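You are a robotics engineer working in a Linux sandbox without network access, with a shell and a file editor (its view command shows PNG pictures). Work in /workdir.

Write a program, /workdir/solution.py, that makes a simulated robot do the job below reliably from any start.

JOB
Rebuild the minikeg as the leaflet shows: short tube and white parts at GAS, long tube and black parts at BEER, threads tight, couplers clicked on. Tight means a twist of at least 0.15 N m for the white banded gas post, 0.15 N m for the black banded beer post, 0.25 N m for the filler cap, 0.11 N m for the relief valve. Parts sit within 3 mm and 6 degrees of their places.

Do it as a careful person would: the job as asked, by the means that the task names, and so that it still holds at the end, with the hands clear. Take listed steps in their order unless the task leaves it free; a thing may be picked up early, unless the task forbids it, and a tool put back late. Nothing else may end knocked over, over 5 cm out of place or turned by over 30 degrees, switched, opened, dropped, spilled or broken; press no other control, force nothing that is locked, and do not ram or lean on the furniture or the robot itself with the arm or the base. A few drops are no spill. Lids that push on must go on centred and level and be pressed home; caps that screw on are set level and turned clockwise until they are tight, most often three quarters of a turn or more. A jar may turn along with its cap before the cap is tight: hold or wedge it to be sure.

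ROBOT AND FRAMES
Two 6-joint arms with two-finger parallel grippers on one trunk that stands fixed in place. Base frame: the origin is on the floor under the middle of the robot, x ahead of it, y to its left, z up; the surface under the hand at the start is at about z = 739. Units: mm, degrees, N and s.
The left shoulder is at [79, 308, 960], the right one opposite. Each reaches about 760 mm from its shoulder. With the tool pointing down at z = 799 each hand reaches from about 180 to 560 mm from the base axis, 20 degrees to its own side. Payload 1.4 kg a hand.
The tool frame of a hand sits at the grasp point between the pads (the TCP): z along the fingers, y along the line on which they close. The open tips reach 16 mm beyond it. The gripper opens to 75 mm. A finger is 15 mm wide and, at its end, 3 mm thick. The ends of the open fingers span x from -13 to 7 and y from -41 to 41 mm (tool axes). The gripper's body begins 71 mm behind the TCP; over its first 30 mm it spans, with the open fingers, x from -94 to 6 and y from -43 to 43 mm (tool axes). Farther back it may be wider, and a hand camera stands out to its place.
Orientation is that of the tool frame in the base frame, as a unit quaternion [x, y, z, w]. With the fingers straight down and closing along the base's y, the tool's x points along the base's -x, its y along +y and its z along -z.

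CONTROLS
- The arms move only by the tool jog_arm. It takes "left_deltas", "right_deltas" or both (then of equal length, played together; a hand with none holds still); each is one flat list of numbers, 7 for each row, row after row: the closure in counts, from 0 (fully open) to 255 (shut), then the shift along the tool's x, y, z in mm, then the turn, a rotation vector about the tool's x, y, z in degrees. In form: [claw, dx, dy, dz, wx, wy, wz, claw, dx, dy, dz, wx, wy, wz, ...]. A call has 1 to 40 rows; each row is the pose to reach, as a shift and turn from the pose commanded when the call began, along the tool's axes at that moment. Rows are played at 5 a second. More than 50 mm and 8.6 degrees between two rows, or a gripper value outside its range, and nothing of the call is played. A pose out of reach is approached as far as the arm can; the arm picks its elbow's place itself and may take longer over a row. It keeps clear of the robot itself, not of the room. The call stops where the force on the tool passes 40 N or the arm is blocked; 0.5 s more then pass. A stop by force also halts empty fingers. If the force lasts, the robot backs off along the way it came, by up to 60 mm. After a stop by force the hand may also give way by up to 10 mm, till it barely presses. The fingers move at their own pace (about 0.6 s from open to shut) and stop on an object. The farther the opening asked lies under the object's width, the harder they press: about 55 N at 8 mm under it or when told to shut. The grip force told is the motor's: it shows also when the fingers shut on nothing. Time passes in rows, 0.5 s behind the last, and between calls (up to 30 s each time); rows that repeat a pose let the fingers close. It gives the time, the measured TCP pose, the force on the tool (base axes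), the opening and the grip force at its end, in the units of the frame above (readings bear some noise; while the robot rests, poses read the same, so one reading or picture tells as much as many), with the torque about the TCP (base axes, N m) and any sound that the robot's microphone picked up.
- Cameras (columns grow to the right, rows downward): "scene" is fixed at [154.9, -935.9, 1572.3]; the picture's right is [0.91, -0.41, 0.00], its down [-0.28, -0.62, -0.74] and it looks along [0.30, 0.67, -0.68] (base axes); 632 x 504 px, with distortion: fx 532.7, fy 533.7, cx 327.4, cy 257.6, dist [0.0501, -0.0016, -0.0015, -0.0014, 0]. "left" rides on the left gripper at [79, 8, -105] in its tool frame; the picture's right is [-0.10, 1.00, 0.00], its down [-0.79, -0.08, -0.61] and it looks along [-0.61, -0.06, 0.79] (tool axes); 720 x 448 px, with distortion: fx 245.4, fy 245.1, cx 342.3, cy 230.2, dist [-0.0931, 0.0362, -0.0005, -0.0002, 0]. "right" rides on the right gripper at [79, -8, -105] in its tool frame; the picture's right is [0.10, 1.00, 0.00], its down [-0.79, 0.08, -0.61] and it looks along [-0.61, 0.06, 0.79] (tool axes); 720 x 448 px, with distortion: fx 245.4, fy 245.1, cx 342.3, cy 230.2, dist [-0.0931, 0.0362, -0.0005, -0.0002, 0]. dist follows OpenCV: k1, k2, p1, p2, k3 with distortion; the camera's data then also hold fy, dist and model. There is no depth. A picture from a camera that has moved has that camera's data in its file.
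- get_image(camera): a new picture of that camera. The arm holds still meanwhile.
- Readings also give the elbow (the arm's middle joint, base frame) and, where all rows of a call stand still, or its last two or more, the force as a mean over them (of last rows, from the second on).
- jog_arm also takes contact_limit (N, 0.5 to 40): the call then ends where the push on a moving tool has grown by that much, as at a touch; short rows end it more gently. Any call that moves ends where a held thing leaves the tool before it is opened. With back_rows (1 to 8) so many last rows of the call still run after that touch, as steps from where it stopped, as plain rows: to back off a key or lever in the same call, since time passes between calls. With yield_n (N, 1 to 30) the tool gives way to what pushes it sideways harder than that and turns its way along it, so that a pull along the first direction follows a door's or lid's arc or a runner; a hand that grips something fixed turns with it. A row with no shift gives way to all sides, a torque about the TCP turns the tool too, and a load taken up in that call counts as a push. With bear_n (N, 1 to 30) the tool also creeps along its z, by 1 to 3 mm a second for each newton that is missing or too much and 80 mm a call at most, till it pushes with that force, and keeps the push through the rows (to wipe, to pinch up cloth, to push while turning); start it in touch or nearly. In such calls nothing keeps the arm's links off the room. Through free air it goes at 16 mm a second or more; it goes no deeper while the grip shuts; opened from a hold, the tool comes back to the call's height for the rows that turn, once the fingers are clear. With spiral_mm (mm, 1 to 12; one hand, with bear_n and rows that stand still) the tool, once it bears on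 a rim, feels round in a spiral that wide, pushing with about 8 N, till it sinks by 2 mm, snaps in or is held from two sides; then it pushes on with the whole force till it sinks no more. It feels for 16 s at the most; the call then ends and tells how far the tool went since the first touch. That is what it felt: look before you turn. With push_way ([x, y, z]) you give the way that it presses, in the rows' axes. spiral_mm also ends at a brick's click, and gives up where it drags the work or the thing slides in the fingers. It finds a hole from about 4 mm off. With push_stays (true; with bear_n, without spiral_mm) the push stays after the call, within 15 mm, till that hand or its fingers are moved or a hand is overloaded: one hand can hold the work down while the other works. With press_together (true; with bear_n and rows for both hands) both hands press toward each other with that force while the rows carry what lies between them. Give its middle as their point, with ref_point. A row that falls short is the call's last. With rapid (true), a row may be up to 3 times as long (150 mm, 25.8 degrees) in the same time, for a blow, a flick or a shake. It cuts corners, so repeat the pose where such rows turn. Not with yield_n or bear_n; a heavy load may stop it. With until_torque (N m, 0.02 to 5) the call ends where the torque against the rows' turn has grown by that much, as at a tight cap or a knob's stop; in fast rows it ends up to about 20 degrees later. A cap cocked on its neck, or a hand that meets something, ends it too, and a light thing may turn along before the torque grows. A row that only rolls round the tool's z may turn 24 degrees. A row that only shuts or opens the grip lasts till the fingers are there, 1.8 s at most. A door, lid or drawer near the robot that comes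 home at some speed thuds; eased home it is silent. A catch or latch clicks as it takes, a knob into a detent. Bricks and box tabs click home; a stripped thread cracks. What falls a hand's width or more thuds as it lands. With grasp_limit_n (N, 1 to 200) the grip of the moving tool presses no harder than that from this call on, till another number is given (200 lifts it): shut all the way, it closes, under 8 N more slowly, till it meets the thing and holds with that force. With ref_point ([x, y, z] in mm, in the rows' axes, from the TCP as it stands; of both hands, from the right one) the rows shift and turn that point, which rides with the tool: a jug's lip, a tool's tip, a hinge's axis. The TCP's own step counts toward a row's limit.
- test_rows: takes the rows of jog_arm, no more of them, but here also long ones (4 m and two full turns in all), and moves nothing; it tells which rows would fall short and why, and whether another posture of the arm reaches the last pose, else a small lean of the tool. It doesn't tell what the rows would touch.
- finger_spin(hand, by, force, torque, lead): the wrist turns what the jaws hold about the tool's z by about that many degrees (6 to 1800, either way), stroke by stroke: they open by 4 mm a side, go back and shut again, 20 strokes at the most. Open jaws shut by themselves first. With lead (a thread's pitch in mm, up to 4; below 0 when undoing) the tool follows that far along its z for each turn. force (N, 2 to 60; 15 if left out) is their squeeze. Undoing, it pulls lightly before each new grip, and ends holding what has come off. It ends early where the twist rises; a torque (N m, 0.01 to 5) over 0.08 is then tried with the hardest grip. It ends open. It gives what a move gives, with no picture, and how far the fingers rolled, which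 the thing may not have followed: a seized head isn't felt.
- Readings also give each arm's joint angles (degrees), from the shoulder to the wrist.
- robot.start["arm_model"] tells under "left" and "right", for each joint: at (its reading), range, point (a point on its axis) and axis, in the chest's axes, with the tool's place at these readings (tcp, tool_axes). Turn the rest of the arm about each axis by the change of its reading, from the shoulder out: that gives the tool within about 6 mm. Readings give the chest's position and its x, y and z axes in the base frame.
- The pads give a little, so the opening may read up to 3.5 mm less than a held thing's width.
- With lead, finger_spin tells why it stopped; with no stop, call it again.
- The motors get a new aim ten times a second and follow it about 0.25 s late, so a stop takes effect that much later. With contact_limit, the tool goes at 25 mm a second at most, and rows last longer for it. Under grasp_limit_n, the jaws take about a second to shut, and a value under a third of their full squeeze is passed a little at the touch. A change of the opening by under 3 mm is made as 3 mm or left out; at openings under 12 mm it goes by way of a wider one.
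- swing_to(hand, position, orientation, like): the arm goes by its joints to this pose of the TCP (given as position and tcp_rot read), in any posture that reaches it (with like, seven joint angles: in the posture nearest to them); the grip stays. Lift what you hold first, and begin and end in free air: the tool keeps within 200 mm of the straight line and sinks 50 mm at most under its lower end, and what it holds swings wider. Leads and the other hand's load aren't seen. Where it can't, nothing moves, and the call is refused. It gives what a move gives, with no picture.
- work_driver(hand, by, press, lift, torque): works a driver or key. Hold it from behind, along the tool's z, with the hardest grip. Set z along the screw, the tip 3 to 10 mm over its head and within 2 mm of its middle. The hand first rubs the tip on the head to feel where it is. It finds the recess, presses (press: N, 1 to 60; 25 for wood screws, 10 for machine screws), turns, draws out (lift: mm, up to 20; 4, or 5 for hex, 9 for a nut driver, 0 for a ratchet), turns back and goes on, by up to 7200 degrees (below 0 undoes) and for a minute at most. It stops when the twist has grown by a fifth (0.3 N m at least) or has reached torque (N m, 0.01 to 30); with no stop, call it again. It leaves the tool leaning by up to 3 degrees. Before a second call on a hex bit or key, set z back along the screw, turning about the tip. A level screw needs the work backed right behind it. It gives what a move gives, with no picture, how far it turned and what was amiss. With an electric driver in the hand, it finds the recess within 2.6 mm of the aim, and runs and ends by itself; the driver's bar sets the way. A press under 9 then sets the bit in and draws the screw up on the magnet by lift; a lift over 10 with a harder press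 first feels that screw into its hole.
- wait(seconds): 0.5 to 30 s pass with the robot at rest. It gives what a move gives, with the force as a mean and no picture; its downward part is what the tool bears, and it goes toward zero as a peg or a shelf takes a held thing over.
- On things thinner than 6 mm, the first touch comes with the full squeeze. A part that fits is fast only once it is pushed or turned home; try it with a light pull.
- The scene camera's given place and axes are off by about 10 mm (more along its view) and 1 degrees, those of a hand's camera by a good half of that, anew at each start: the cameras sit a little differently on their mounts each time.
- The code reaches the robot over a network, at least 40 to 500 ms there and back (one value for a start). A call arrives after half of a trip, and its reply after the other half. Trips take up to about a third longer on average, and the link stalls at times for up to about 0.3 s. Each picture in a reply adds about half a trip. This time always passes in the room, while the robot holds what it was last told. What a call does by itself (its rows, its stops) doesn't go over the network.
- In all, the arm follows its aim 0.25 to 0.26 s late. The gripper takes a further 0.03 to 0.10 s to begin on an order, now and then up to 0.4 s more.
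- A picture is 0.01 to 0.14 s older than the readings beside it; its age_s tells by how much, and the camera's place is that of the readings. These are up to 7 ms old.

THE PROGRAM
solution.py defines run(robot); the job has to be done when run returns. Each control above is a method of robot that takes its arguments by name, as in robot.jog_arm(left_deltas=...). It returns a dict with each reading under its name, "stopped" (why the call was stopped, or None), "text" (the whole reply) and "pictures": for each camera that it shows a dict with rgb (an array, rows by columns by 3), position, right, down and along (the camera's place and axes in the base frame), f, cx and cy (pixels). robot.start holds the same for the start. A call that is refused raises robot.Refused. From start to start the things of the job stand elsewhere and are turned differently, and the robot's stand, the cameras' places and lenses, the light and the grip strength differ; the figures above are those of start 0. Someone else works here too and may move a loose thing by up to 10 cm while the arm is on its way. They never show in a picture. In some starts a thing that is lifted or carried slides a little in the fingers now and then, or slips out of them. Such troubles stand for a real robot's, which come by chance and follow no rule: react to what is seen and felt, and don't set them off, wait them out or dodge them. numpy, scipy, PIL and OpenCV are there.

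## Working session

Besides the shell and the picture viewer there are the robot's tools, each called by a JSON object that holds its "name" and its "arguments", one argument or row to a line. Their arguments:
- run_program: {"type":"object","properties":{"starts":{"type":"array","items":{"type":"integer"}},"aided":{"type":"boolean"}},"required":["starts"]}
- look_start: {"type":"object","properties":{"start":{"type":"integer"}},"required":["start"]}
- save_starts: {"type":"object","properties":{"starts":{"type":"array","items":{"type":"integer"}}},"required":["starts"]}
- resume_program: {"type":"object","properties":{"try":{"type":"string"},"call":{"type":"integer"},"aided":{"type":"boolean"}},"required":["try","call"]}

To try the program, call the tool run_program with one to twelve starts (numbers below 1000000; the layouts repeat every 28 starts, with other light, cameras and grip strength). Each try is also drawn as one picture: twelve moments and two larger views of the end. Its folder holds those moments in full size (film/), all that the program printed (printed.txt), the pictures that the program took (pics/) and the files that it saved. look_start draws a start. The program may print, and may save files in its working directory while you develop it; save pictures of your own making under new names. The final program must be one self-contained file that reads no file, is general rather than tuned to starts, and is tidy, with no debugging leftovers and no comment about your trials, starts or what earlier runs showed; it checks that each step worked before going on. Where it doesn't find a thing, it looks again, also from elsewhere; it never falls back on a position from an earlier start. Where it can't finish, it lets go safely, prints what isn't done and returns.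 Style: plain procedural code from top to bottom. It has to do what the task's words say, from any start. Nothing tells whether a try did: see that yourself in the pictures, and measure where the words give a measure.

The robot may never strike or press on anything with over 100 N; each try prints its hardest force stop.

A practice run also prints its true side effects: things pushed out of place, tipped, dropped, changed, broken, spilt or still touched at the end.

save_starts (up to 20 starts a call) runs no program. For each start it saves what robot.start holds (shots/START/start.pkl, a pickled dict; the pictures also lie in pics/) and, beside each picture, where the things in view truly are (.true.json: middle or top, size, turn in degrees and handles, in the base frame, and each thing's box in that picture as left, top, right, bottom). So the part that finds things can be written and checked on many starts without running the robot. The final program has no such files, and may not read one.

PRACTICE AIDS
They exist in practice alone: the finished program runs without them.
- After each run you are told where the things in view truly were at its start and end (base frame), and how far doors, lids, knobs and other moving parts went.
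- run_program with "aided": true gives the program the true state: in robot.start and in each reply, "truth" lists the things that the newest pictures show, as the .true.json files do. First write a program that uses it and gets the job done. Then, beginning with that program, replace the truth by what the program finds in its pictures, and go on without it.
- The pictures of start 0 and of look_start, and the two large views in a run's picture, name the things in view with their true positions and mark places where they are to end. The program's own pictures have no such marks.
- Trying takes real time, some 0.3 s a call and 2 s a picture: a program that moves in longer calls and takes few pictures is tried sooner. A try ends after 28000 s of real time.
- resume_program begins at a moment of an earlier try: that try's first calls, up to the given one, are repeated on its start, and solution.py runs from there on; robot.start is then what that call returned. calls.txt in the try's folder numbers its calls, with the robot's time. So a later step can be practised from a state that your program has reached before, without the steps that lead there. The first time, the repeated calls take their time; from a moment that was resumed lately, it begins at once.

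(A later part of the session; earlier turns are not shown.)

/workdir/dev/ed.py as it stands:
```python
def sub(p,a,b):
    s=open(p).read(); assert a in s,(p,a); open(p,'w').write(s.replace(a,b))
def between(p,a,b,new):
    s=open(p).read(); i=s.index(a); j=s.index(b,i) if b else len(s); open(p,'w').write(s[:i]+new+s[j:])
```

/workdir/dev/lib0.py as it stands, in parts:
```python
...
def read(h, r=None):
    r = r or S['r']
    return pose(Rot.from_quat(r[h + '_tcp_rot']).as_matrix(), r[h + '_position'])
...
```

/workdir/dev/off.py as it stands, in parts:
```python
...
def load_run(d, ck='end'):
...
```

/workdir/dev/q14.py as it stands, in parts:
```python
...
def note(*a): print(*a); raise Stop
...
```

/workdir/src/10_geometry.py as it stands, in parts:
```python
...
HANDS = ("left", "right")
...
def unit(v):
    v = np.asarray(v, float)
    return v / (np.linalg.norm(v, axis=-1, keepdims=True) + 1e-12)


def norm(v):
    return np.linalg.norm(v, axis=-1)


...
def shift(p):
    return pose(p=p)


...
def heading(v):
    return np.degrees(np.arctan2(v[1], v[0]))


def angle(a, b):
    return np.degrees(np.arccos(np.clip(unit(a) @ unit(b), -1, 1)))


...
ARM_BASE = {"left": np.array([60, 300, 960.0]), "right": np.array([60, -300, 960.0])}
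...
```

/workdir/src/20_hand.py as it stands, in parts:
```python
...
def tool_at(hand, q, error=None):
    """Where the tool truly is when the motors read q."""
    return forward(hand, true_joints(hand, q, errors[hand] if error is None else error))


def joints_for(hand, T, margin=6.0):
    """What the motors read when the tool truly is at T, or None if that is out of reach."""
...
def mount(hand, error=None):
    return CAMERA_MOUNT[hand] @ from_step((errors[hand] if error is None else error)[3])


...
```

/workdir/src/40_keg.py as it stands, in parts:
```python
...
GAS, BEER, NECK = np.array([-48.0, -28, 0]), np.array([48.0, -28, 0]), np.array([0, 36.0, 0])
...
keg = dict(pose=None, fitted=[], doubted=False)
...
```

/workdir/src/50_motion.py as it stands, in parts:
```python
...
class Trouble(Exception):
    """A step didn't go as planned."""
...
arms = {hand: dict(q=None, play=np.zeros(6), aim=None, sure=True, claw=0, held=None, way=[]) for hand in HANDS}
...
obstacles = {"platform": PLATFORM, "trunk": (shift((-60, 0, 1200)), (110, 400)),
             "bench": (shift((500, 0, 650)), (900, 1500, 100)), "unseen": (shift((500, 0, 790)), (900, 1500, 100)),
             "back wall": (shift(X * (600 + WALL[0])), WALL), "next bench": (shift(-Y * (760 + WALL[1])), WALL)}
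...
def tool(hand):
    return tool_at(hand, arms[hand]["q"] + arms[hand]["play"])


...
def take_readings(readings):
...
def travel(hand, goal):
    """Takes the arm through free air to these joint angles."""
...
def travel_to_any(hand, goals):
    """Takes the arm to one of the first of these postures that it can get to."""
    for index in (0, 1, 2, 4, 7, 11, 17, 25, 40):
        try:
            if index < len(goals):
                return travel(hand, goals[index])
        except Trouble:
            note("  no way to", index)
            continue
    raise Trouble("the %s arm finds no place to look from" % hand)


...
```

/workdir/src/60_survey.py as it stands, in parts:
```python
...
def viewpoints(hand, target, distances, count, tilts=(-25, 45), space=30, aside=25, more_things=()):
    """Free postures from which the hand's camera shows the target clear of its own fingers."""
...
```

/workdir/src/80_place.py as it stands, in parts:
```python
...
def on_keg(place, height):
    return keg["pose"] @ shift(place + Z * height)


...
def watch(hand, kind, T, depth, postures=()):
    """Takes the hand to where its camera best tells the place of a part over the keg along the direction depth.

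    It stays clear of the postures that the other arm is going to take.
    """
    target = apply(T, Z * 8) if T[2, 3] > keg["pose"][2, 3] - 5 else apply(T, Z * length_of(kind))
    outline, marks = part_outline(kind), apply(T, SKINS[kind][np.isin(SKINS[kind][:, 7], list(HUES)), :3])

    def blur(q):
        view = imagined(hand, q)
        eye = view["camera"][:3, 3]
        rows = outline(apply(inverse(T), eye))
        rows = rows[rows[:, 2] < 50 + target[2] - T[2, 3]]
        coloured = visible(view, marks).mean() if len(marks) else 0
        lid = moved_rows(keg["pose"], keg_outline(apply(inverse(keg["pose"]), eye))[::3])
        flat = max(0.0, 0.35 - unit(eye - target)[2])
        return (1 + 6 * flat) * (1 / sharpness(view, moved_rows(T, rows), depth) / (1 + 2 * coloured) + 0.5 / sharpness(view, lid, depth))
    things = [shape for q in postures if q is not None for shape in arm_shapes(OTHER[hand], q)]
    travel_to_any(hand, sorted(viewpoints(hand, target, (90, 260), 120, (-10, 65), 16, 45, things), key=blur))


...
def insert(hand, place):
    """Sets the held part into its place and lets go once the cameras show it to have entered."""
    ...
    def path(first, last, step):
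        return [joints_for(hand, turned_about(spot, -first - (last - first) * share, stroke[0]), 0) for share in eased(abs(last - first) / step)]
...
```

```bash
cd /workdir && cat src/70_pick.py; cat dev/off.py dev/n.sh dev/t.sh; sed -n '/^ 37[0-9] /,/^ 46[0-9] /p' runs/052_start214/notes.txt | cut -c1-170 | head -50
```

```text
# ---------------------------------------------------------------- picking up

# Where a part is held: height on the part, how far the fingertips reach below that, the width there, the squeeze in N.
GRIPS = {"short tube": (51, 7, 14, 35), "long tube": (129, 7, 14, 40), "poppet": (19, 4.5, 11, 25), "gas post": (14, 9, 25.5, 55),
         "beer post": (14, 9, 25.5, 55), "ring": (6.5, 3.5, 6, 12), "cap": (15, 8, 53.6, 55), "valve": (20, 8, 20.4, 45),
         "gas coupler": (25, 9, 26, 55), "beer coupler": (25, 9, 26, 55)}
RISE, SLACK = 45.0, 14.0
parts = {}


def put_down_on_map(name, kind, T):
    parts[name] = dict(kind=kind, pose=T)
    obstacles[name] = bounds(kind, T)


def take_off_map(name):
    parts.pop(name, None)
    obstacles.pop(name, None)


def upright(T):
    return bool(abs(T[2, 2]) > 0.7)


def plain(T):
    """The same place for a round part, with its y axis level."""
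    return pose(rz(heading(T[:3, 2])) @ ry(angle(T[:3, 2], Z)), T[:3, 3])


def grips_on(kind, T, slant, skew=0, roll=0, edge=0, along=0, narrower=0):
    """Ways to hold a part that rests at T, with the tool at this slant to its axis; a lying part at no slant is taken by its ends.

    With a skew the closing jaws turn a lying part by that much. Roll is added to the turns round the part's axis, edge moves
    the part toward the pads' front edges, along moves the pads along the part, and narrower is taken off the jaws' opening.
    """
    height, depth, width, _ = GRIPS[kind]
    attitudes = [aimed(0, slant)]
    if "tube" in kind and not upright(T):
        height, width = length_of(kind) - (17 if slant < 0 else 24), 7.6
    if abs(slant) < 30 and not upright(T):
        height, width, attitudes, along = length_of(kind) / 2, length_of(kind), [rx(90), rx(-90)], 0
    spot, opening = apply(T, Z * (height + along)), min(75, width + SLACK + abs(skew) / 3 - abs(narrower))
    floor = keg["pose"][2, 3] if spot[2] > keg["pose"][2, 3] and norm((spot - keg["pose"][:3, 3])[:2]) < KEG_RADIUS + 15 else bench_z()
    cost = abs(slant) / 25 * upright(T) + 5 * (len(attitudes) - 1) + (skew / 15) ** 2 + (abs(edge) + abs(along) + abs(narrower)) / 4
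    for turn, attitude, wall in itertools.product(range(0, 360, 15), attitudes, (-24, 24) if kind == "ring" else [0]):
        part = turned_about(spot, skew, plain(T)) @ pose(rz(turn + roll))
        R = part[:3, :3] @ attitude
        reach = min(depth, spot[2] - floor - 1.5 - abs(R[2, 1]) * (opening / 2 + 3))
        if R[2, 2] < -0.4 and abs(R[2, 1]) < (0.3 if reach > 3.5 else 0.1):
            down = -unit(R[2] * [1, 0, 1])
            aside = 7.5 * np.clip(down[0] / 0.7, -1, 1)
            pad = np.array([aside + edge - 3.3, 0, 16.3]) - (max(reach, 3.5) - (7.5 - abs(aside)) * abs(down[0])) * down
            pad[2] -= max(abs(slant) - 35, 0) / 5 if "tube" in kind and upright(T) else 0
            place = pose(R, spot + wall * part[:3, 1] - R @ pad)
            yield dict(tool=place, grip=inverse(place) @ part, pad=pad, width=width, opening=opening, cost=cost)


def backed(T, distance=RISE):
    """Where the tool comes from: along its fingers near the bench, from above elsewhere."""
    return T @ shift(-Z * distance) if T[2, 3] < bench_z() + 90 else shift(Z * distance) @ T


def descent(kind, T):
    """How far a tool at T, which holds the part at the mouth of its place, can lead it down."""
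    way = HEIGHTS[kind]["mouth"] - HEIGHTS[kind]["led"]
    return min(way, hand_points(T, 0)[:, 2].min() - keg["pose"][2, 3] - STUB_HEIGHT - 5) if "tube" in kind else way


def blind_at(hand, T):
    """Whether the platform hides the fingertips' goal from the hand's camera on the way to T."""
    platform, planes, margin = box_hull(*PLATFORM, 8.0)
    eyes = [(inverse(platform) @ backed(T, distance) @ mount(hand))[:3, 3] for distance in (25, RISE)]
    return behind_hull(np.array(eyes), apply(inverse(platform) @ T, Z * 16), planes, margin).any()


def handiest(hand, poses, name, opening, bound=np.inf, goal=None, margin=6.0):
    """Of these tool poses the one that suits best for work and for the way there: its awkwardness and its index."""
    heights, reachable, best = HEIGHTS[kind_of(name)], [], (bound, None)
    fitting = goal is not None and goal[2, 3] > keg["pose"][2, 3]
    for index, T in enumerate(poses):
        if joints_for(hand, T, margin) is None:
            continue
        lifts = (min(0, 5 - descent(kind_of(name), T)), heights["top"] - heights["mouth"] + 30) if fitting else ()
        postures = [joints_for(hand, place, margin) for place in [T, backed(T, RISE / 2), backed(T)] + [shift(Z * lift) @ T for lift in lifts]]
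        over_bench = hand_points(T, opening)[HAND_POINTS[:, 2] < -30, 2].min() - bench_z()
        if over_bench > 6 and all(q is not None for q in postures):
            slack = np.minimum(np.min(postures, 0) - JOINT_MIN, JOINT_MAX - np.max(postures, 0))
            reachable.append((15 / over_bench + (8 / slack).sum() + 4 * abs(T[2, 1]), index, postures))
    things = surroundings(hand, ("bench", name), False) if reachable else []
    for strain, index, postures in sorted(reachable):
        if strain + 0.3 < best[0]:
            space = min(clearance(hand, q, things, opening) for q in postures)
            cost = strain + (12 / space if space > 2 else 12 - 3 * space) + 6 * (goal is None and blind_at(hand, poses[index]))
            if space > -10 and cost < best[0]:
                best = (cost, index)
    return best


def holds_at(goal, grip, step=15):
    """Tool poses that hold a part at the goal."""
    poses = [plain(goal) @ pose(rz(turn)) @ inverse(grip) for turn in range(0, 360, step)]
    return [T for T in poses if T[2, 2] < 0.2 and abs(T[2, 1]) < 0.2]


def ways_to_take(name, T, styles):
    """For each hand and style of grip, the handiest way to take the part from T; the best come first."""
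    ways = []
    for style in styles:
        holds = list(grips_on(parts[name]["kind"], T, *style))
        for hand in HANDS if holds else ():
            cost, index = handiest(hand, [hold["tool"] for hold in holds], name, holds[0]["opening"])
            if index is not None:
                ways.append(dict(holds[index], cost=cost + holds[index]["cost"], hand=hand, style=style))
    return sorted(ways, key=lambda way: way["cost"])


def best_move(name, ways, goal):
    """Of these ways to take a part the best for bringing it to the goal; the cost is infinite if none will do."""
    best = dict(cost=np.inf)
    for way in ways:
        cost = way["cost"] + angle(way["grip"][:3, 2], -Z) / 25 * upright(goal)
        if cost + 1.5 < best["cost"]:
            putting, index = handiest(way["hand"], holds_at(goal, way["grip"]), name, way["opening"], best["cost"] - cost, goal)
            if index is not None:
                best = dict(way, cost=cost + putting, goal=goal)
    return best


def plan_move(name, start, goal):
    """The best hand and grip to take a part from start to its place on the keg; a grip that brings the camera down to the lid comes last."""
    if upright(start):
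        ways = ways_to_take(name, start, zip((0, 15, -15, 30, -30, 40, -42, 50, -50, 58, 65)))
    else:
        ways = ways_to_take(name, start, itertools.product((-42, -48, -55, -62), (0, 12, -12)))
        ways += [dict(way, cost=way["cost"] + 7) for way in ways_to_take(name, start, zip((58, 64, 70)))]
    return best_move(name, ways, goal)


def any_ways_to_take(name):
    """Ways to take a part however it may then sit in the hand, bred from random ones."""
    T, ways = parts[name]["pose"], []
    limits = np.array([70, 0, 8, 3, 0, 6] if T[2, 2] > 0.7 else [140, 40, 8, 5, 6, 8])
    for generation in range(12):
        styles = RANDOM.uniform(-1, 1, (120, 6)) * limits * [1, *[min(1, (generation + 1) / 3)] * 5]
        for k, way in enumerate(ways[:8] * 10):
            styles[k] = np.clip(way["style"] + RANDOM.normal(0, [5, 4, 3, 1.5, 2, 2]), -limits, limits)
        ways = sorted(ways + ways_to_take(name, T, styles), key=lambda way: way["cost"])[:12]
        if ways and ways[0]["cost"] < 6 + generation:
            break
    return [way for way in ways if way["cost"] < 28]


def resting(kind, place, yaw, tilt):
    """The pose of a part that rests on the bench with its middle over the place."""
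    T = pose(rz(yaw) @ ry(tilt), (place[0], place[1], 0)) @ shift(-Z * length_of(kind) / 2)
    c, s = cos_sin(tilt)
    T[2, 3] = bench_z() - (PROFILES[kind][:, 0] * c - PROFILES[kind][:, 1] * s).min()
    return T


def free_spots(name):
    """Places on the bench where there is room to put the part."""
    spots = corners(range(240, 560, 10), range(-420, 420, 10), [bench_z() + 10])
    spots = spots[from_edge(spots) > 130]
    space = np.min([distance_to(thing, spots) for thing in surroundings("left", ("bench", name), False)], axis=0)
    return spots[space > min(85, np.percentile(space, 90))]


def plan_detour(name, goal):
    """A move to a free place on the bench from which the part can be taken to the goal; its cost is that of the move from there."""
    kind, ways, spots = parts[name]["kind"], any_ways_to_take(name), free_spots(name)
    tilt = STANCES[kind][1 if kind == "cap" and parts[name]["pose"][2, 2] < 0.7 else 0]
    least, best = np.inf, dict(cost=np.inf)
    for attempt in range(240 if ways else 0):
        spot = spots[RANDOM.integers(len(spots))]
        yaw = heading(ARM_BASE[HANDS[attempt % 2]] - spot) + RANDOM.uniform(-90, 90)
        first = best_move(name, ways, resting(kind, spot, yaw, tilt))
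        if first["cost"] + 11 < least:
            second = min(plan_move(name, first["goal"], goal)["cost"], 40 + abs(spot[1]) / 40)
            if first["cost"] + 2 * second < least:
                least, best = first["cost"] + 2 * second, dict(first, cost=second)
        if least - ways[0]["cost"] < 14 + attempt / 4:
            break
    return best


def fit_part(views, kind, T, spread, reaches, axes=np.eye(3)):
    """Fits a part's pose; spread gives its freedom along the axes in mm and round them in degrees."""
    centre = shift(Z * length_of(kind) / 2)
    outline = part_outline(kind)

    def centred(eye):
        return outline(apply(centre, eye)) - np.r_[centre[:3, 3], np.zeros(4)]
    moves = np.diag(spread) @ np.kron(np.eye(2), axes.T @ T[:3, :3]) * [1, 1, 1, 1, 1, 0]
    fit = fit_outline(views, centred, T @ centre, moves, reaches)
    return dict(fit, pose=fit["pose"] @ inverse(centre))


def move_to(hand, T):
    q = joints_for(hand, T, 3)
    if q is None:
        raise Trouble("out of reach for the %s arm" % hand)
    travel(hand, q)


def sight_part(hand, name, miss):
    """Corrects the part's place on the map, which may be off by about this many mm, by a look from close by."""
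    kind, T, view = parts[name]["kind"], parts[name]["pose"], look(hand)
    view["hulls"] += [box_hull(*obstacles[thing], 0.0) for thing in ("platform", "block", "rack")]
    spread = [miss, miss, 1, 1, 1, 0] if upright(T) else [miss, miss, 1, 0, 4 if "post" in kind else 1, 50 * miss / length_of(kind)]
    pivot = pose(rz(heading(T[:3, 2])), middle_of(kind, T))
    found, score = likeliest(search_part([view], kind, T, spread, pivot) for _ in range(3))
    note("pick fit", name, score, to_step(inverse(pivot) @ found @ inverse(T) @ pivot))
    if score < SEEN and visible(view, apply(T, SKINS[kind][:, :3])).mean() < 0.3:
        return
    if score < SEEN:
        take_off_map(name)
        raise Trouble("the %s isn't where it was" % name)
    middle = middle_of(kind, found)
    sight, lift = unit(middle - view["camera"][:3, 3]), middle[2] - pivot[2, 3]
    put_down_on_map(name, kind, shift(-sight * lift * sight[2] / (sight[2] ** 2 + 0.15)) @ found)


def moved_along(plan, start, T):
    """The planned hold for a part that turns out to rest at T rather than at start."""
    spot = apply(plan["tool"], plan["pad"])
    step = apply(T @ inverse(start), spot) - spot
    yaw = 0 if upright(T) else wrap(heading(T[:3, 2]) - heading(start[:3, 2]))
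    if norm(step) > 14 or abs(yaw) > 20:
        raise Trouble("the part doesn't lie as it seemed to")
    step[2] = max(step[2], -(spot[2] - bench_z()) / 25)
    turn = shift(step) @ turned_about(spot, yaw, np.eye(4))
    return dict(plan, tool=turn @ plan["tool"], grip=inverse(turn @ plan["tool"]) @ T @ inverse(start) @ plan["tool"] @ plan["grip"])


def pick_up(name, plan):
    hand, kind, start = plan["hand"], parts[name]["kind"], parts[name]["pose"]
    park(OTHER[hand])
    space = clearance(hand, joints_for(hand, backed(plan["tool"]), 0), surroundings(hand), 75)
    set_jaws(hand, np.clip(75 + 2 * (space - 8), plan["opening"], 75))
    move_to(hand, backed(plan["tool"]))
    sight_part(hand, name, 4.5)
    set_jaws(hand, plan["opening"])
    glide(hand, backed(moved_along(plan, start, parts[name]["pose"])["tool"], 25))
    sight_part(hand, name, 2.0)
    held = dict(moved_along(plan, start, parts[name]["pose"]), name=name, kind=kind)
    glide(hand, held["tool"], 25)
    miss = settle(hand, held["pad"], apply(held["tool"], held["pad"]), 1.0, 6, 0.7)
    note("pick miss", miss)
    if miss > 3.5:
        glide(hand, backed(held["tool"]))
        raise Trouble("the fingers don't get to the %s" % name)
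    set_jaws(hand, 0, grasp_limit_n=GRIPS[kind][3])
    slip = inverse(tool(hand)) @ held["tool"]
    note("at grasp", to_step(slip), "width", gap(hand))
    arms[hand]["held"] = dict(held, grip=shift(-Y * apply(slip, held["pad"])) @ slip @ held["grip"])
    take_off_map(name)
    if not fits_jaws(hand, held["width"]):
        let_go(hand)
        raise Trouble("the fingers missed the %s" % name)
    glide(hand, backed(held["tool"]), 50)


def let_go(hand):
    width, arms[hand]["held"] = max(arms[hand]["held"]["width"], gap(hand)), None
    relax(hand)
    set_jaws(hand, width + SLACK)
    glide(hand, backed(tool(hand)))


def hold_for(hand, goal):
    held = arms[hand]["held"]
    poses = holds_at(goal, held["grip"], 5)
    index = handiest(hand, poses, held["name"], held["width"] + SLACK, 24, goal, 3.2)[1]
    if index is None:
        raise Trouble("the %s can't be brought to its place in this grip" % held["name"])
    return poses[index]


def set_down(hand, goal):
    held = arms[hand]["held"]
    T = hold_for(hand, goal)
    move_to(hand, backed(T))
    glide(hand, shift(Z * 6) @ T, 40)
    if (tool(hand) - T)[2, 3] < 9:
        glide(hand, shift(-Z * 1.5) @ T, 15, free=False)
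    put_down_on_map(held["name"], held["kind"], goal)
    let_go(hand)


def put_away(hand):
    """Lays or stands the held part on a free place of the bench, away from where it is now."""
    held = arms[hand]["held"]
    spots = sorted(RANDOM.permutation(free_spots(held["name"]))[:60], key=lambda spot: norm((spot - tool(hand)[:3, 3])[:2]) < 150)
    stances = STANCES[held["kind"]]
    for (tilt, bound), spot in itertools.product([(tilt, 8) for tilt in stances] + [(tilt, 16) for tilt in stances + (0, 50)], spots):
        goal = resting(held["kind"], spot, RANDOM.uniform(0, 360), tilt)
        if handiest(hand, holds_at(goal, held["grip"]), held["name"], held["width"] + SLACK, bound)[1] is not None:
            return set_down(hand, goal)
    raise Trouble("no place to put the %s" % held["name"])


def move_aside(name):
    for way in any_ways_to_take(name)[:1]:
        pick_up(name, way)
        put_away(way["hand"])


def drag_out(name):
    """Rolls a part away from the robot with the shut fingertips pressed on its top."""
    skin = apply(parts[name]["pose"], SKINS[parts[name]["kind"]][:, :3])
    top = skin[skin[:, 2] > skin[:, 2].max() - 1].mean(0)
    things = {hand: surroundings(hand, (name,), False) for hand in HANDS}

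    def stroke(hand, R, ahead=-3):
        T = pose(R, top + X * ahead - R @ (-3, 0, 16))
        T[2, 3] += top[2] - hand_points(T, 0)[HAND_POINTS[:, 2] > 10, 2].min()
        poses = [backed(T), T, shift(-Z * 5) @ T, shift(X * 30 - Z * 4) @ T, shift(X * 45 + Z * 15) @ T]
        postures = [joints_for(hand, place, 4) for place in poses]
        space = min(clearance(hand, q, things[hand], 0) for q in postures) if all(q is not None for q in postures) else -np.inf
        return dict(space=space, hand=hand, R=R, poses=poses)
    ways = [stroke(hand, aimed(*RANDOM.uniform(-1, 1, 3) * [180, 70, 70])) for hand in HANDS * 1000]
    for width in np.geomspace(15, 1, 25):
        ways = sorted(ways, key=lambda way: -way["space"])[:12]
        ways += [stroke(way["hand"], way["R"] @ from_step(RANDOM.normal(0, width, 6))[:3, :3]) for way in ways * 6]
    hand = ways[0]["hand"]
    ways = [stroke(hand, ways[0]["R"], ahead) for ahead in range(-4, 4)]
    note("DRAG", [round(way["space"], 1) for way in ways], hand, top)
    for way in [way for way in ways if way["space"] > 0][:1]:
        park(OTHER[hand])
        set_jaws(hand, 0)
        move_to(hand, way["poses"][0])
        for T in way["poses"][1:]:
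            glide(hand, T, 20, free=False)
            note("  drag", (tool(hand) - T)[:3, 3], robot_link["readings"][hand + "_force"], robot_link["readings"]["stopped"])
            peek(hand)


def neighbours(name, reach):
    """The loose parts within this reach of the part, the nearest first."""
    spot = obstacles[name][0][None, :3, 3]
    distances = sorted((distance_to(obstacles[other], spot)[0], other) for other in parts if other != name)
    return [other for distance, other in distances if distance < reach]


def fetch(name, goal):
    """Takes the part in a grip that suits the goal, laying it or what is in the way elsewhere first if need be; gives the hand."""
    in_the_way = neighbours(name, 150)
    for _ in range(6):
        plan = plan_move(name, parts[name]["pose"], goal)
        detour = plan_detour(name, goal) if plan["cost"] > 12 else plan
        note("PLAN", name, *[(way.get("hand"), np.round(way.get("style", 0)), round(way["cost"], 1)) for way in (plan, detour)])
        if detour["cost"] < plan["cost"] - 3:
            pick_up(name, detour)
            set_down(detour["hand"], detour["goal"])
        elif plan["cost"] < np.inf:
            pick_up(name, plan)
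            return plan["hand"]
        elif in_the_way:
            move_aside(in_the_way.pop(0))
        else:
            break
    if distance_to(PLATFORM, obstacles[name][0][None, :3, 3])[0] < 70:
        drag_out(name)
    take_off_map(name)
    raise Trouble("no way to take the %s" % name)

import glob,pickle,sys,time,json,os
sys.path.insert(0,'/workdir/dev')
for _f in sorted(glob.glob('/workdir/src/*.py')): exec(compile(open(_f).read(),_f,'exec'))
from mont import mont
np.set_printoptions(precision=2,suppress=True,linewidth=170)
def overlay(view,sets,centre=None,half=60,scale=4,gamma=1):
    im=view['rgb'][...,::-1]
    im=(255*(np.clip(im,0,255)/255)**gamma).astype(np.uint8)
    if centre is None: u0=v0=0
    else:
        c=pixels(view,centre); u0,v0=int(np.clip(c[0],0,im.shape[1]))-half,int(np.clip(c[1],0,im.shape[0]))-half
        im=cv2.copyMakeBorder(im,half,half,half,half,0)[v0+half:v0+3*half,u0+half:u0+3*half]
    im=cv2.resize(im,None,fx=scale,fy=scale,interpolation=cv2.INTER_CUBIC)
    for P,col in zip(sets,[(0,255,0),(0,0,255),(255,255,0),(255,0,255)]*9):
        for u,v in np.clip((pixels(view,P)-[u0,v0]+.5)*scale-.5,-99,9999): cv2.circle(im,(int(round(u)),int(round(v))),0 if scale<2 else 1,col,-1)
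    return im[::-1,::-1].copy() if view['name']!='scene' else im
def start_truth(s):
    th={}
    for c in ('scene','left','right'):
        for t in json.load(open(f'/workdir/shots/{s}/pics/000_{c}.true.json'))['things']: th[t['name'],tuple(t['centre'])]=t
    return list(th.values())
def load_run(d, ck='end'):
    d=d if os.path.isdir(d) else '/workdir/runs/'+d
    L=pickle.load(open(d+'/log.pkl','rb'))
    n,st=pickle.load(open(d+'/ck_%s.pkl'%ck,'rb'))
    for k,v in st.items():
        if k in globals():
            g=globals()[k]; g.clear(); (g.update if isinstance(g,dict) else g.extend)(v)
    robot_link['readings']=[c['r'] for c in L['calls'] if c['n']<=n and 'clock' in c['r']][-1]
    L['dir']=d
    fs=sorted(glob.glob(d+'/pics/*.png'),key=lambda f:int(os.path.basename(f).split('_')[0]))
    for v,f in zip(L['views'][::-1],fs[::-1]): v['file']=f; assert v['name'] in f
    return L
def get_view(L,v,replace=True):
    if isinstance(v,int): v=[x for x in L['views'] if x['n']==v][0]
    f=v['file']
    v=dict(v,rgb=cv2.imread(f)[...,::-1].copy())
    v['brightness']=float(np.median(v['rgb'][::8,::8]))
    if not replace: errors.update(v['errors']); keg.update(v['keg'])
    place_view(v)
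    if keg['pose'] is not None: v['cylinders']=keg_cylinders(keg['pose'])
    return v
def run_truth(L):
    th={}
    for c in L['calls']:
        for t in c['r'].get('truth') or []: th[t['name'],tuple(t['centre'])]=t
    return list(th.values())
def truth_frame(th):
    k=[t for t in th if t['name']=='minikeg'][0]
    return keg['pose']@inverse(pose(rz(k['yaw']),np.array(k['centre'])+[0,0,LID_HEIGHT-75]))
KIND={'short gas tube':'short tube','long beer tube':'long tube','poppet valve':'poppet','white banded gas post':'gas post','black banded beer post':'beer post','sealing ring':'ring','filler cap':'cap','relief valve':'valve','gas coupler':'gas coupler','beer coupler':'beer coupler'}
def truth_pose(t,F,yaw=None):
    R=rz(t['yaw'] if yaw is None else yaw)@ry(t['tilt'])
    return F@pose(R,t['centre'])@shift(-Z*length_of(KIND[t['name']])/2)
def note(*a): pass
def outline_pts(v,kind,T):
    P=apply(T,part_outline(kind)(apply(inverse(T),v['camera'][:3,3]))[:,:3]); return P[visible(v,P)]
def zoom(v,c,mm=30,px=320,sets=(),up=Z,gamma=1):
    """virtual camera looking at c"""
    e=v['camera'][:3,3]; f=unit(c-e); r=unit(np.cross(f,up)); d=np.cross(f,r)
    g=np.linspace(-mm,mm,px); P=c+g[None,:,None]*r+g[:,None,None]*d
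    im=sample(v['rgb'],pixels(v,P),cv2.INTER_CUBIC)[...,::-1]
    im=(255*(np.clip(im,0,255)/255)**gamma).astype(np.uint8).copy()
    for Q,col in zip(sets,[(0,255,0),(0,0,255),(255,255,0),(255,0,255)]*9):
        w=np.asarray(Q).reshape(-1,3)-e; w=w*(norm(c-e)/(w@f))[:,None]
        for a,b in np.clip((np.c_[w@r,w@d]+mm)/(2*mm)*(px-1),-9,9999): cv2.circle(im,(int(round(a)),int(round(b))),1 if px/mm>7 else 0,col,-1)
    cv2.putText(im,str(v.get('n','')),(2,12),0,.45,(0,255,255),1)
    return im
#!/bin/bash
# n.sh run from to [exclude-regex]
awk -v a=$2 -v b=$3 '$1>=a && $1<=b' /workdir/runs/$1/notes.txt | grep -Ev "${4:-ZZZZ}" | sed -E 's/\["(left|right) joints allow[^]]*\]"\]?//; s/ +/ /g; s/\[ /[/g; s/ None//; s/ \[\]//; s/array//g; s/np.float64//g; s/^ ?([0-9]+) [0-9.]+/\1/' | cut -c1-${W:-130}
#!/bin/bash
# t.sh run pattern before after [exclude]
n=$(grep TROUBLE /workdir/runs/$1/notes.txt | grep -m1 "$2" | awk '{print $1}'); echo "== $1 $n"
/workdir/dev/n.sh $1 $((n-$3)) $((n+$4)) "${5:-anchor|held fit|TRUTH|box}" | sed 's/np.int64//g' | cut -c1-${W:-110}
 373  827.9   test 5 [-0.1, 0.15, 0.48] [3.3, -1.3, 2.4] 3.01 []
 373  827.9 turned 1712.83 23.90 [3.3, -1.3, 2.4] [-0.1, 0.15, 0.48] True []
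 375  829.2 TRUTH white banded gas post [-47.83 -27.44   0.5 ] tilt 0 yaw -45.00
 377  832.0   anchor left 0.00 0 [0. 0. 0. 0. 0. 0.]
 378  832.0   anchor right 0.81 256 [-1.07  0.26  0.14 -0.2   0.09 -0.35]
 378  832.0 inspect gas post 62/-0.2 62/-0.2
 378  832.0   versus gas post end [-48.26 -28.33  -0.19] tilt 1/0 err [-0.2  -0.63 -0.69]
 378  832.0 CHECKPOINT gas post
 378  832.0 PLAN beer post ('left', array([64]), np.float64(13.1)) ('left', array([-69.,   5.,  -3.,   1.,  -0.,  -0.]), np.float64(6.1))
 382  849.0 pick fit beer post 59.36 [-0.65 -1.59 -0.3   0.    0.66 -0.74]
 385  854.5 pick fit beer post 58.84 [-0.69  0.06 -0.51  0.   -0.19  0.32]
 388  860.8 pick miss 0.93
 389  862.1 at grasp [ 0.14  0.55 -0.88 -0.9   0.2   0.28] width 24.50
 395  877.0 PLAN beer post ('right', array([-42,   0]), np.float64(6.1)) ('right', array([-42,   0]), np.float64(6.1))
 399  886.8 pick fit beer post 74.96 [ 2.73 -5.79 -1.35  0.    9.95 -1.04]
 402  891.0 pick fit beer post 82.98 [-0.99 -2.01 -0.22  0.   -0.21  0.5 ]
 405  897.1 pick miss 0.72
 406  898.3 at grasp [-0.8   0.31 -0.29 -0.27 -0.09  0.12] width 23.90
 410  908.2 TROUBLE the left arm finds no place to look from
 418  940.1 PLAN beer post ('right', array([-48,   0]), np.float64(6.4)) ('right', array([-48,   0]), np.float64(6.4))
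 421  946.1 pick fit beer post 57.95 [ 0.14  3.86 -1.51  0.   10.59 -2.21]
 424  950.5 pick fit beer post 56.17 [-1.69 -1.12 -0.08 -0.   -0.06  0.42]
 426  955.5 pick miss 1.10
 427  956.8 at grasp [ 0.68  0.81 -0.68 -0.21  0.04  0.16] width 24.10
 431  970.7 TROUBLE the left arm finds no place to look from
 439 1005.1 PLAN beer post ('right', array([-48,   0]), np.float64(6.6)) ('right', array([-48,   0]), np.float64(6.6))
 442 1011.3 pick fit beer post 85.05 [ 2.24  3.5  -1.5   0.   10.73 -3.23]
 445 1015.5 pick fit beer post 83.21 [-1.24 -0.52 -0.44  0.   -0.19  0.19]
 449 1023.1 pick miss 1.20
 450 1024.4 at grasp [-0.29  0.96  0.05 -0.55  0.09  0.66] width 24.10
 454 1038.3 TROUBLE the left arm finds no place to look from
 462 1073.0 PLAN beer post ('right', array([-48,   0]), np.float64(6.3)) ('right', array([-48,   0]), np.float64(6.3))
```

```bash
cd /workdir && cat src/10_geometry.py | sed -n 60,154p; cat > tmp/d214.py <<'E'
exec(open('/workdir/dev/off.py').read())
L=load_run('052_start214','gas post')
for k,v in obstacles.items(): print(k,v[0][:3,3],heading(v[0][:3,0]).round(),np.round(v[1]))
r=[c for c in L['calls'] if c['n']==410][0]['r']
for h in HANDS: arms[h]['q']=None
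take_readings(r)
print({h:arms[h]['q'] for h in HANDS}, tool('right'), keg['pose'])
target=on_keg(BEER,60)[:3,3]
print(target, norm(target-ARM_BASE['left']))
for d,t,s in [((90,260),(-10,65),16),((90,360),(-10,65),16),((90,360),(-25,85),10)]:
    print(d,t,len(viewpoints('left',target,d,20,t,s,45)))
E
python3 tmp/d214.py
```

```text
def apply(T, points):
    return np.asarray(points, float) @ T[:3, :3].T + T[:3, 3]


def from_step(step):
    """The pose for a shift in mm and a rotation vector in degrees."""
    return pose(cv2.Rodrigues(np.radians(np.asarray(step[3:], float)))[0], step[:3])


def to_step(T):
    return np.r_[T[:3, 3], Rotation.from_matrix(T[:3, :3]).as_rotvec(degrees=True)]


def heading(v):
    return np.degrees(np.arctan2(v[1], v[0]))


def angle(a, b):
    return np.degrees(np.arccos(np.clip(unit(a) @ unit(b), -1, 1)))


def wrap(degrees):
    return (degrees + 180) % 360 - 180


def turn_onto(a, b):
    """The least rotation that takes direction a to direction b."""
    return from_step(np.r_[0, 0, 0, unit(np.cross(a, b)) * angle(a, b)])[:3, :3]


def turned_about(spot, degrees, T):
    return shift(spot) @ pose(rz(degrees)) @ shift(-spot) @ T


def corners(xs, ys, zs):
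    return np.array(list(itertools.product(xs, ys, zs)), float)


# ---------------------------------------------------------------- kinematics

# Joint angles are counted as on the right arm; the left arm is its mirror image.
ARM_BASE = {"left": np.array([60, 300, 960.0]), "right": np.array([60, -300, 960.0])}
SHOULDER, UPPER_ARM, FOREARM, FOREARM_BEND, WRIST = 20.0, 264.0, 252.24, 13.76, 74.0
WRIST_TO_TCP = np.array([44.0, 0.0, 166.4])
JOINT_MIN = np.array([-120, -45, 26, -88, -80, -118.0])
JOINT_MAX = np.array([120, 118, 172, 88, 80, 118.0])
LINK_WEIGHTS = np.array([14.4, 9.6, 4.6, 3.9, 6.9])


def chain(hand, q):
    """The tool's pose, and a point and the axis of each joint."""
    base = rz(q[0])
    shoulder = ARM_BASE[hand] + base[:, 0] * SHOULDER
    elbow = shoulder + base @ ry(q[1])[:, 2] * UPPER_ARM
    wrist = elbow + base @ ry(q[1] + q[2] - FOREARM_BEND)[:, 2] * FOREARM
    link = base @ ry(q[1] + q[2] + q[3])
    cuff = wrist + link[:, 2] * WRIST
    R = link @ rx(q[4]) @ rz(q[5])
    points = np.array([ARM_BASE[hand], shoulder, elbow, wrist, cuff, cuff])
    axes = np.array([Z, base[:, 1], base[:, 1], base[:, 1], link[:, 0], R[:, 2]])
    return pose(R, cuff + R @ WRIST_TO_TCP), points, axes


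def forward(hand, q):
    return chain(hand, q)[0]


def within_limits(q, margin):
    return np.all(q > JOINT_MIN + margin) and np.all(q < JOINT_MAX - margin)


def solve(hand, T):
    """Joint angles for a tool pose; an arm that is too short is stretched straight."""
    cuff = T[:3, 3] - T[:3, :3] @ WRIST_TO_TCP - ARM_BASE[hand]
    q1 = heading(cuff)
    R = rz(-q1) @ T[:3, :3]
    pitch = np.degrees(np.arctan2(R[0, 2], R[2, 2])) % 360
    q5 = np.degrees(np.arcsin(np.clip(-R[1, 2], -1, 1)))
    q6 = heading((ry(pitch) @ rx(q5)).T @ R[:, 0])
    c, s = cos_sin(pitch)
    out, up = np.hypot(*cuff[:2]) - SHOULDER - WRIST * s, cuff[2] - WRIST * c
    cosine = np.clip((out ** 2 + up ** 2 - UPPER_ARM ** 2 - FOREARM ** 2) / (2 * UPPER_ARM * FOREARM), -1, 1)
    bend = np.arccos(cosine)
    q2 = np.degrees(np.arctan2(out, up) - np.arctan2(FOREARM * np.sin(bend), UPPER_ARM + FOREARM * cosine))
    q3 = np.degrees(bend) + FOREARM_BEND
    return np.array([q1, q2, q3, pitch - q2 - q3, q5, q6])


def gravity_torque(hand, q):
    T, points, axes = chain(hand, q)
    middles = np.vstack([(points[1:4] + points[2:5]) / 2, points[4] + np.outer([30, 80], T[:3, 2])])
    arms = middles[None] - points[:, None]
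    lever = arms[..., 0] * axes[:, 1:2] - arms[..., 1] * axes[:, 0:1]
    return np.triu(lever, -1) @ LINK_WEIGHTS / 1000

platform [ 30.   0. 830.] 0.0 [130 480  30]
trunk [ -60.    0. 1200.] 0.0 [110 400]
bench [500.   0. 652.] 0.0 [ 900 1500  100]
back wall [2990.81  400.87  752.  ] -2.0 [2000 2000 2000]
next bench [  124.18 -2891.09   752.  ] -2.0 [2000 2000 2000]
left wall [ 313.51 2530.6   752.  ] -2.0 [2000 2000 2000]
tins [992.03 470.67 752.  ] -2.0 [180 260 600]
leaflet [ 794.01 -501.64  843.2 ] -3.0 [153. 215.  88.]
block [454.64  93.25 759.63] -2.0 [25. 70.  9.]
rack [691.83  55.34 769.46] 16.0 [30. 60. 18.]
ring [ 578.73 -333.56  756.03] 0.0 [27.  4.]
cap [ 382.58 -414.91  765.98] -0.0 [27. 14.]
beer coupler [ 474.28 -426.62  765.46] 60.0 [15. 30.]
valve [342.78   7.37 762.39] 91.0 [10. 16.]
beer post [294.85  70.12 764.89] 48.0 [13. 20.]
gas coupler [ 472.46 -317.97  765.46] -0.0 [15. 30.]
{'left': array([ 19.78, -20.38,  95.1 ,  75.5 ,  -0.01,  -0.22]), 'right': array([ 47.36,  37.08,  84.68,  71.07,  47.51, -72.3 ])} [[   0.36   -0.82    0.45  427.06]
 [  -0.51   -0.57   -0.64 -131.74]
 [   0.78   -0.     -0.62  952.71]
 [   0.      0.      0.      1.  ]] [[   0.57   -0.82    0.    380.65]
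 [   0.82    0.57    0.   -159.64]
 [   0.      0.      1.    881.  ]
 [   0.      0.      0.      1.  ]]
[ 430.89 -135.87  941.  ] 572.6245324446687
(90, 260) (-10, 65) 0
(90, 360) (-10, 65) 6
(90, 360) (-25, 85) 8
```

```bash
cd /workdir && cp -r src tmp/src_bak7 && python3 - <<'E'
import sys; sys.path.insert(0,'dev')
from ed import *
sub('src/80_place.py','''    travel_to_any(hand, sorted(viewpoints(hand, target, (90, 260), 120, (-10, 65), 16, 45, things), key=blur))
''','''    choices = viewpoints(hand, target, (90, 260), 120, (-10, 65), 16, 45, things)
    if len(choices) < 20:
        choices += viewpoints(hand, target, (200, 450), 120, (-25, 85), 16, 45, things)
    travel_to_any(hand, sorted(choices, key=blur))
''')
sub('src/50_motion.py','''    """Takes the arm to one of the first of these postures that it can get to."""
    for index in (0, 1, 2, 4, 7, 11, 17, 25, 40):
        try:
            if index < len(goals):
                return travel(hand, goals[index])
        except Trouble:
            note("  no way to", index)
            continue
    raise Trouble("the %s arm finds no place to look from" % hand)
''','''    """Takes the arm to one of the first of these postures that it can get to, if there is one."""
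    for index in (0, 1, 2, 4, 7, 11, 17, 25, 40):
        try:
            if index < len(goals):
                return travel(hand, goals[index])
        except Trouble:
            note("  no way to", index)
            continue
''')
E
grep -n "travel_to_any" src/*.py
cat >> tmp/d214.py <<'E'
src=open('/workdir/src/80_place.py').read()
got=[]
def travel_to_any(h,g): got.extend(g)
T=on_keg(BEER,52); hand='right'
depth = unit(((tool(hand) @ mount(hand))[:3, 3] - T[:3, 3]) * [1, 1, 0.4])
t=time.time()
watch('left','beer post',T,depth,[joints_for(hand,shift(Z*u)@tool(hand),0) for u in (-44,1)])
print(len(got),time.time()-t,depth)
for q in got[:6]:
    e=(tool_at('left',q)@mount('left'))[:3,3]; print(q,e-T[:3,3],norm(e-T[:3,3]),angle(e-T[:3,3],depth))
E
python3 tmp/d214.py | tail -8
```

```text
src/50_motion.py:256:def travel_to_any(hand, goals):
src/80_place.py:65:    travel_to_any(hand, sorted(choices, key=blur))
(90, 360) (-25, 85) 8
122 16.66841149330139 [-0.15  0.56  0.81]
[-23.02  36.56  61.9   32.56  35.72  37.3 ] [ 93.26 272.24  93.35] 302.53806535033044 44.854597712063644
[-19.82  40.7   36.06  56.51  28.72  37.43] [ 84.8  315.45 173.78] 369.99744344937403 34.360570883108174
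[-9.62 38.04 56.85 36.14 49.3  41.41] [129.85 365.76 104.71] 402.0003498645577 47.69241372897228
[-24.13  34.15  44.69  56.04  23.67  35.51] [ 48.36 297.33 183.84] 352.90675850233856 28.88103040248315
[-8.83 43.26 50.44 47.39 55.01 56.23] [145.39 371.16  86.51] 407.90134841236886 51.04490633295029
[-15.23  46.51  85.78 -30.45  62.72   8.47] [126.64 264.66 -42.89] 296.5215966915004 71.46229014654077
```

```bash
cd /workdir && for r in 052_start216 052_start214; do echo == $r; a=$(grep -m1 "CHECKPOINT beer poppet" runs/$r/notes.txt | awk '{print $1}'); b=$(grep -m1 "CHECKPOINT beer post" runs/$r/notes.txt | awk '{print $1}'); dev/n.sh $r $a ${b:-378} "anchor|held fit|pick|grasp|PLAN|poppet" | cut -c1-110 | head -75; done
```

```text
== 052_start216
244 versus gas post end [-49.23 -29.44 49.34] tilt 3/4 err [-0.57 -1.09 -0.19]
253 versus gas post end [-47.32 -28.82 15.08] tilt 1/2 err [-0.39 -0.56 -0.43]
256 lower 8 tip [1.19 0.38 12.91] axis [0.72 -1.49] F [-2.2, 1.1, 2.7] w 23.80
258 versus gas post end [-46.99 -27.6 13.37] tilt 2/2 err [-1.04 -0.72 -0.14]
259 lower 8 tip [1.38 0.74 13.43] axis [0.07 -1.92] F [0.4, 0.2, 2.7] w 23.80
263 inspect gas post 107/11.9 117/12.2
263 versus gas post end [-48.62 -27.68 11.91] tilt 13/14 err [-0.55 0.21 -0.12]
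263 CHECKPOINT in gas post
263 stroke right 15 10.00
270 turned 209.41 24.10 [-3.4, -2.4, 0.2] [0.01, -0.04, 0.05] False
272 TRUTH white banded gas post [-52.51 -29.79 11.5 ] tilt 16 yaw -157.00
276 turned 419.06 24.40 [-2.2, -1.5, 0.9] [0.0, -0.03, 0.07] False
278 TRUTH white banded gas post [-43.73 -25.32 11.5 ] tilt 14 yaw 0.00
282 turned 628.50 24.50 [-3.8, -3.1, -0.9] [0.02, -0.07, 0.08] False
284 TRUTH white banded gas post [-51.46 -30.74 11.5 ] tilt 16 yaw 148.00
288 turned 838.17 24.60 [-2.0, -2.8, -0.4] [-0.03, -0.09, 0.06] False
290 TRUTH white banded gas post [-44.73 -25.38 11.5 ] tilt 14 yaw -62.00
294 turned 1047.71 24.60 [-3.1, -2.5, 0.0] [-0.02, -0.05, 0.04] False
296 TRUTH white banded gas post [-51.46 -30.74 11.5 ] tilt 14 yaw 88.00
301 turned 1256.96 24.70 [-3.5, -1.6, 1.0] [-0.07, -0.08, 0.08] False
303 TRUTH white banded gas post [-43.73 -25.32 11.5 ] tilt 14 yaw -121.00
307 test 5 [-0.05, -0.03, 0.04] [0.4, -2.3, -0.2] 0.33
308 test 10 [-0.02, 0.02, 0.05] [1.9, 0.5, 0.1] 0.42
309 test 15 [-0.04, 0.04, 0.06] [3.5, 0.9, 0.1] 0.76
310 test 20 [-0.04, 0.01, 0.06] [1.0, -0.7, 0.3] 0.41
311 test 25 [0.02, 0.08, 0.06] [2.0, 0.7, 0.3] 0.84
312 test 30 [-0.03, 0.13, 0.03] [1.5, 1.4, 0.1] 0.66
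314 turned 1466.50 24.50 [-2.1, -1.8, -0.4] [0.02, -0.05, 0.06] False
316 TRUTH white banded gas post [-49.52 -29.63 6.5 ] tilt 10 yaw 27.00
320 test 5 [-0.08, 0.04, 0.03] [0.5, 1.4, -0.4] 1.01
321 test 10 [-0.09, 0.02, -0.03] [-0.5, -0.2, -0.1] 0.29
322 test 15 [-0.05, 0.02, 0.09] [0.2, 0.5, 1.2] 0.63
323 test 20 [0.0, 0.12, 0.07] [0.2, -0.4, 0.3] 0.64
324 test 25 [0.01, 0.09, 0.06] [-1.2, -1.8, 1.2] 0.49
325 test 30 [0.0, 0.08, 0.04] [-1.3, 0.1, 0.8] 0.50
327 turned 1675.65 24.50 [-1.4, -2.0, 0.4] [-0.02, -0.04, 0.05] False
329 TRUTH white banded gas post [-45.68 -26.43 6.5 ] tilt 8 yaw 178.00
333 test 5 [-0.06, 0.05, 0.06] [3.1, 1.2, 0.8] 0.65
334 test 10 [-0.1, -0.03, 0.08] [3.2, 2.6, 0.2] 0.49
335 test 15 [-0.09, 0.01, 0.03] [-0.2, 0.6, 1.5] 0.64
336 test 20 [-0.03, 0.05, 0.03] [0.1, -0.1, -0.3] 0.71
337 test 25 [0.02, 0.04, 0.06] [-1.7, -1.4, -1.0] 0.87
338 test 30 [0.0, 0.03, 0.04] [-0.2, -1.1, -1.3] 0.42
340 turned 1884.88 24.40 [-2.7, -2.0, 0.0] [-0.01, -0.09, 0.02] False
342 TRUTH white banded gas post [-47.62 -27.53 4.5 ] tilt 0 yaw -35.00
346 test 5 [0.18, -0.07, 0.06] [1.4, -0.1, -0.1] 0.75
347 test 10 [0.0, -0.09, 0.07] [2.8, 1.8, 0.8] 1.04
348 test 15 [-0.1, 0.07, 0.1] [3.3, 2.7, 0.6] 0.88
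349 test 20 [0.07, -0.03, 0.07] [0.9, 0.3, -0.2] 0.70
350 test 25 [0.23, -0.19, 0.08] [0.0, 1.5, -0.3] 0.86
351 test 30 [0.21, -0.27, 0.11] [1.1, 0.0, 0.2] 0.68
353 turned 2093.97 24.20 [-1.7, -2.5, 0.1] [-0.24, 0.21, 0.08] False
355 TRUTH white banded gas post [-47.62 -27.53 3.5 ] tilt 0 yaw 114.00
359 test 5 [0.12, -0.17, 0.06] [-0.4, -0.7, 0.7] 0.87
360 test 10 [0.12, -0.2, 0.11] [-0.4, 0.5, 2.1] 0.90
361 test 15 [0.11, -0.25, 0.06] [0.5, -0.6, 0.6] 0.99
362 test 20 [0.22, -0.27, 0.06] [0.6, -0.8, -0.4] 1.00
363 test 25 [0.26, -0.21, 0.09] [1.7, 0.8, 0.1] 0.75
364 test 30 [0.04, 0.09, 0.1] [1.7, 0.8, 0.7] 0.69
366 turned 2303.26 24.40 [-1.8, 0.1, 0.6] [-0.08, -0.06, 0.1] False
368 TRUTH white banded gas post [-47.62 -27.53 2.5 ] tilt 0 yaw -96.00
372 test 5 [0.2, -0.14, 0.15] [1.2, 0.8, -1.0] 0.91
373 test 10 [0.22, -0.25, 0.09] [0.0, -0.2, -1.2] 0.89
374 test 15 [0.21, -0.14, 0.1] [2.7, 0.3, -1.4] 0.48
375 test 20 [0.08, 0.01, 0.08] [1.9, -0.5, -1.5] 0.98
376 test 25 [0.25, -0.26, 0.13] [1.2, 1.3, -1.4] 0.94
377 test 30 [0.15, -0.27, 0.12] [0.6, 1.3, -0.7] 0.96
379 turned 2512.42 24.20 [-2.1, -1.8, -0.1] [-0.16, 0.17, 0.11] False
381 TRUTH white banded gas post [-48.62 -27.58 1.5 ] tilt 0 yaw 53.00
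385 test 5 [0.1, -0.15, 0.08] [-0.2, -1.0, 1.9] 1.03
386 test 10 [-0.24, 0.09, 0.06] [2.5, 3.4, 2.5] 0.94
387 test 15 [-0.02, 0.06, 0.07] [2.0, 0.9, 1.9] 0.52
388 test 20 [0.14, -0.05, 0.09] [0.5, 0.8, 1.2] 0.80
389 test 25 [0.14, -0.11, 0.1] [2.4, 1.9, 2.1] 0.55
390 test 30 [0.08, -0.1, 0.08] [1.4, 0.2, 0.5] 0.85
== 052_start214
214 TROUBLE the gas post slipped out
230 LID gas post 6 -96.11
262 box [150. 210. 1.] 0.77
262 box [25. 70. 9.] 0.61
262 box [30. 60. 18.] 0.53
262 survey 15 [[598. -143. 765.]]
262 box [150. 210. 1.] 0.76
262 box [25. 70. 9.] 0.61
262 box [30. 60. 18.] 0.53
262 survey 15 [[598. -143. 765.]]
280 versus gas post end [-48.46 -26.92 48.92] tilt 1/1 err [-0.13 -0.05 -0.58]
285 versus gas post end [-47.97 -27.86 16.55] tilt 0/0 err [-0.14 -0.37 0.05]
288 lower 8 tip [0.06 0.64 7.68] axis [-0.12 0.23] F [-1.2, 0.7, 2.4] w 23.90
290 versus gas post end [-48.06 -27.56 7.81] tilt 0/0 err [-0.2 -0.07 -0.69]
294 inspect gas post 100/7.2 102/7.3
294 versus gas post end [-48.12 -28.59 7.17] tilt 2/2 err [-0.25 -0.37 -0.35]
294 CHECKPOINT in gas post
294 stroke right 15 10.00
301 turned 209.34 24.10 [-1.3, -1.0, -0.7] [-0.08, -0.04, 0.01] False
303 TRUTH white banded gas post [-48.66 -28. 7.5 ] tilt 5 yaw 12.00
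307 turned 419.13 23.90 [-1.4, -1.1, -0.1] [0.02, -0.05, 0.07] False
309 TRUTH white banded gas post [-46.45 -27.71 7.5 ] tilt 6 yaw 163.00
313 turned 628.82 23.90 [-2.0, -0.3, 0.8] [-0.02, -0.02, 0.07] False
315 TRUTH white banded gas post [-47.83 -27.44 4.5 ] tilt 0 yaw -45.00
318 turned 838.30 23.90 [0.3, -0.5, 0.2] [-0.01, 0.02, 0.07] False
320 TRUTH white banded gas post [-47.83 -27.44 3.5 ] tilt 0 yaw 106.00
324 turned 1047.82 23.90 [-2.2, -0.8, 0.2] [-0.08, 0.07, 0.07] False
326 TRUTH white banded gas post [-47.83 -27.44 3.5 ] tilt 0 yaw -103.00
331 turned 1257.45 23.90 [-2.9, -1.5, 0.2] [-0.07, -0.06, 0.06] False
333 TRUTH white banded gas post [-47.83 -27.44 2.5 ] tilt 0 yaw 46.00
337 test 5 [0.03, 0.02, 0.06] [3.3, 0.5, 1.6] 0.86
338 test 10 [0.02, -0.3, 0.07] [2.3, 0.2, 0.6] 0.52
339 test 15 [0.01, 0.29, 0.06] [4.5, 0.7, 1.7] 0.27
340 test 20 [-0.05, 0.06, 0.07] [2.0, 0.6, 1.1] 0.76
341 test 25 [0.02, 0.33, 0.05] [4.0, 1.1, 2.4] 0.47
342 test 30 [-0.04, 0.07, 0.09] [0.5, -1.3, 0.6] 0.90
344 turned 1466.84 23.90 [-1.7, -1.5, -1.6] [-0.1, 0.2, 0.08] False
346 TRUTH white banded gas post [-47.83 -27.44 1.5 ] tilt 0 yaw -164.00
349 test 5 [0.01, -0.02, 0.05] [-1.6, -1.4, 0.2] 0.42
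350 test 10 [0.02, -0.29, 0.09] [1.0, -0.1, 0.9] 0.27
351 test 15 [0.0, -0.31, 0.06] [1.2, 0.3, -0.1] 0.72
352 test 20 [0.04, 0.04, 0.05] [4.3, 0.7, 1.7] 0.28
353 test 25 [0.1, -0.03, 0.08] [2.5, -0.3, 1.6] 0.16
354 test 30 [0.04, 0.2, 0.05] [5.3, 1.2, 2.8] 0.53
356 turned 1676.62 23.90 [-2.8, -1.0, -0.4] [-0.08, 0.06, 0.08] False
358 TRUTH white banded gas post [-47.83 -27.44 0.5 ] tilt 0 yaw -14.00
361 test 5 [-0.18, 0.18, 0.1] [5.0, 0.8, 1.4] 0.33
362 test 10 [-0.16, 0.15, 0.14] [1.9, 0.3, 1.3] 1.13
363 test 15 [-0.03, 0.07, 0.16] [2.8, -0.5, 2.1] 1.23
364 test 20 [-0.07, 0.31, 0.24] [3.9, 0.2, 3.2] 1.97
365 test 25 [0.09, 0.04, 0.28] [1.3, -0.8, 0.7] 1.96
366 test 30 [0.07, 0.18, 0.3] [5.2, 0.8, 1.4] 2.19
367 turned 1710.46 23.90 [0.0, 0.3, -0.2] [-0.03, -0.01, -0.1] True
369 TRUTH white banded gas post [-47.83 -27.44 0.5 ] tilt 0 yaw -45.00
373 test 5 [-0.1, 0.15, 0.48] [3.3, -1.3, 2.4] 3.01
373 turned 1712.83 23.90 [3.3, -1.3, 2.4] [-0.1, 0.15, 0.48] True
375 TRUTH white banded gas post [-47.83 -27.44 0.5 ] tilt 0 yaw -45.00
378 inspect gas post 62/-0.2 62/-0.2
378 versus gas post end [-48.26 -28.33 -0.19] tilt 1/0 err [-0.2 -0.63 -0.69]
378 CHECKPOINT gas post
```

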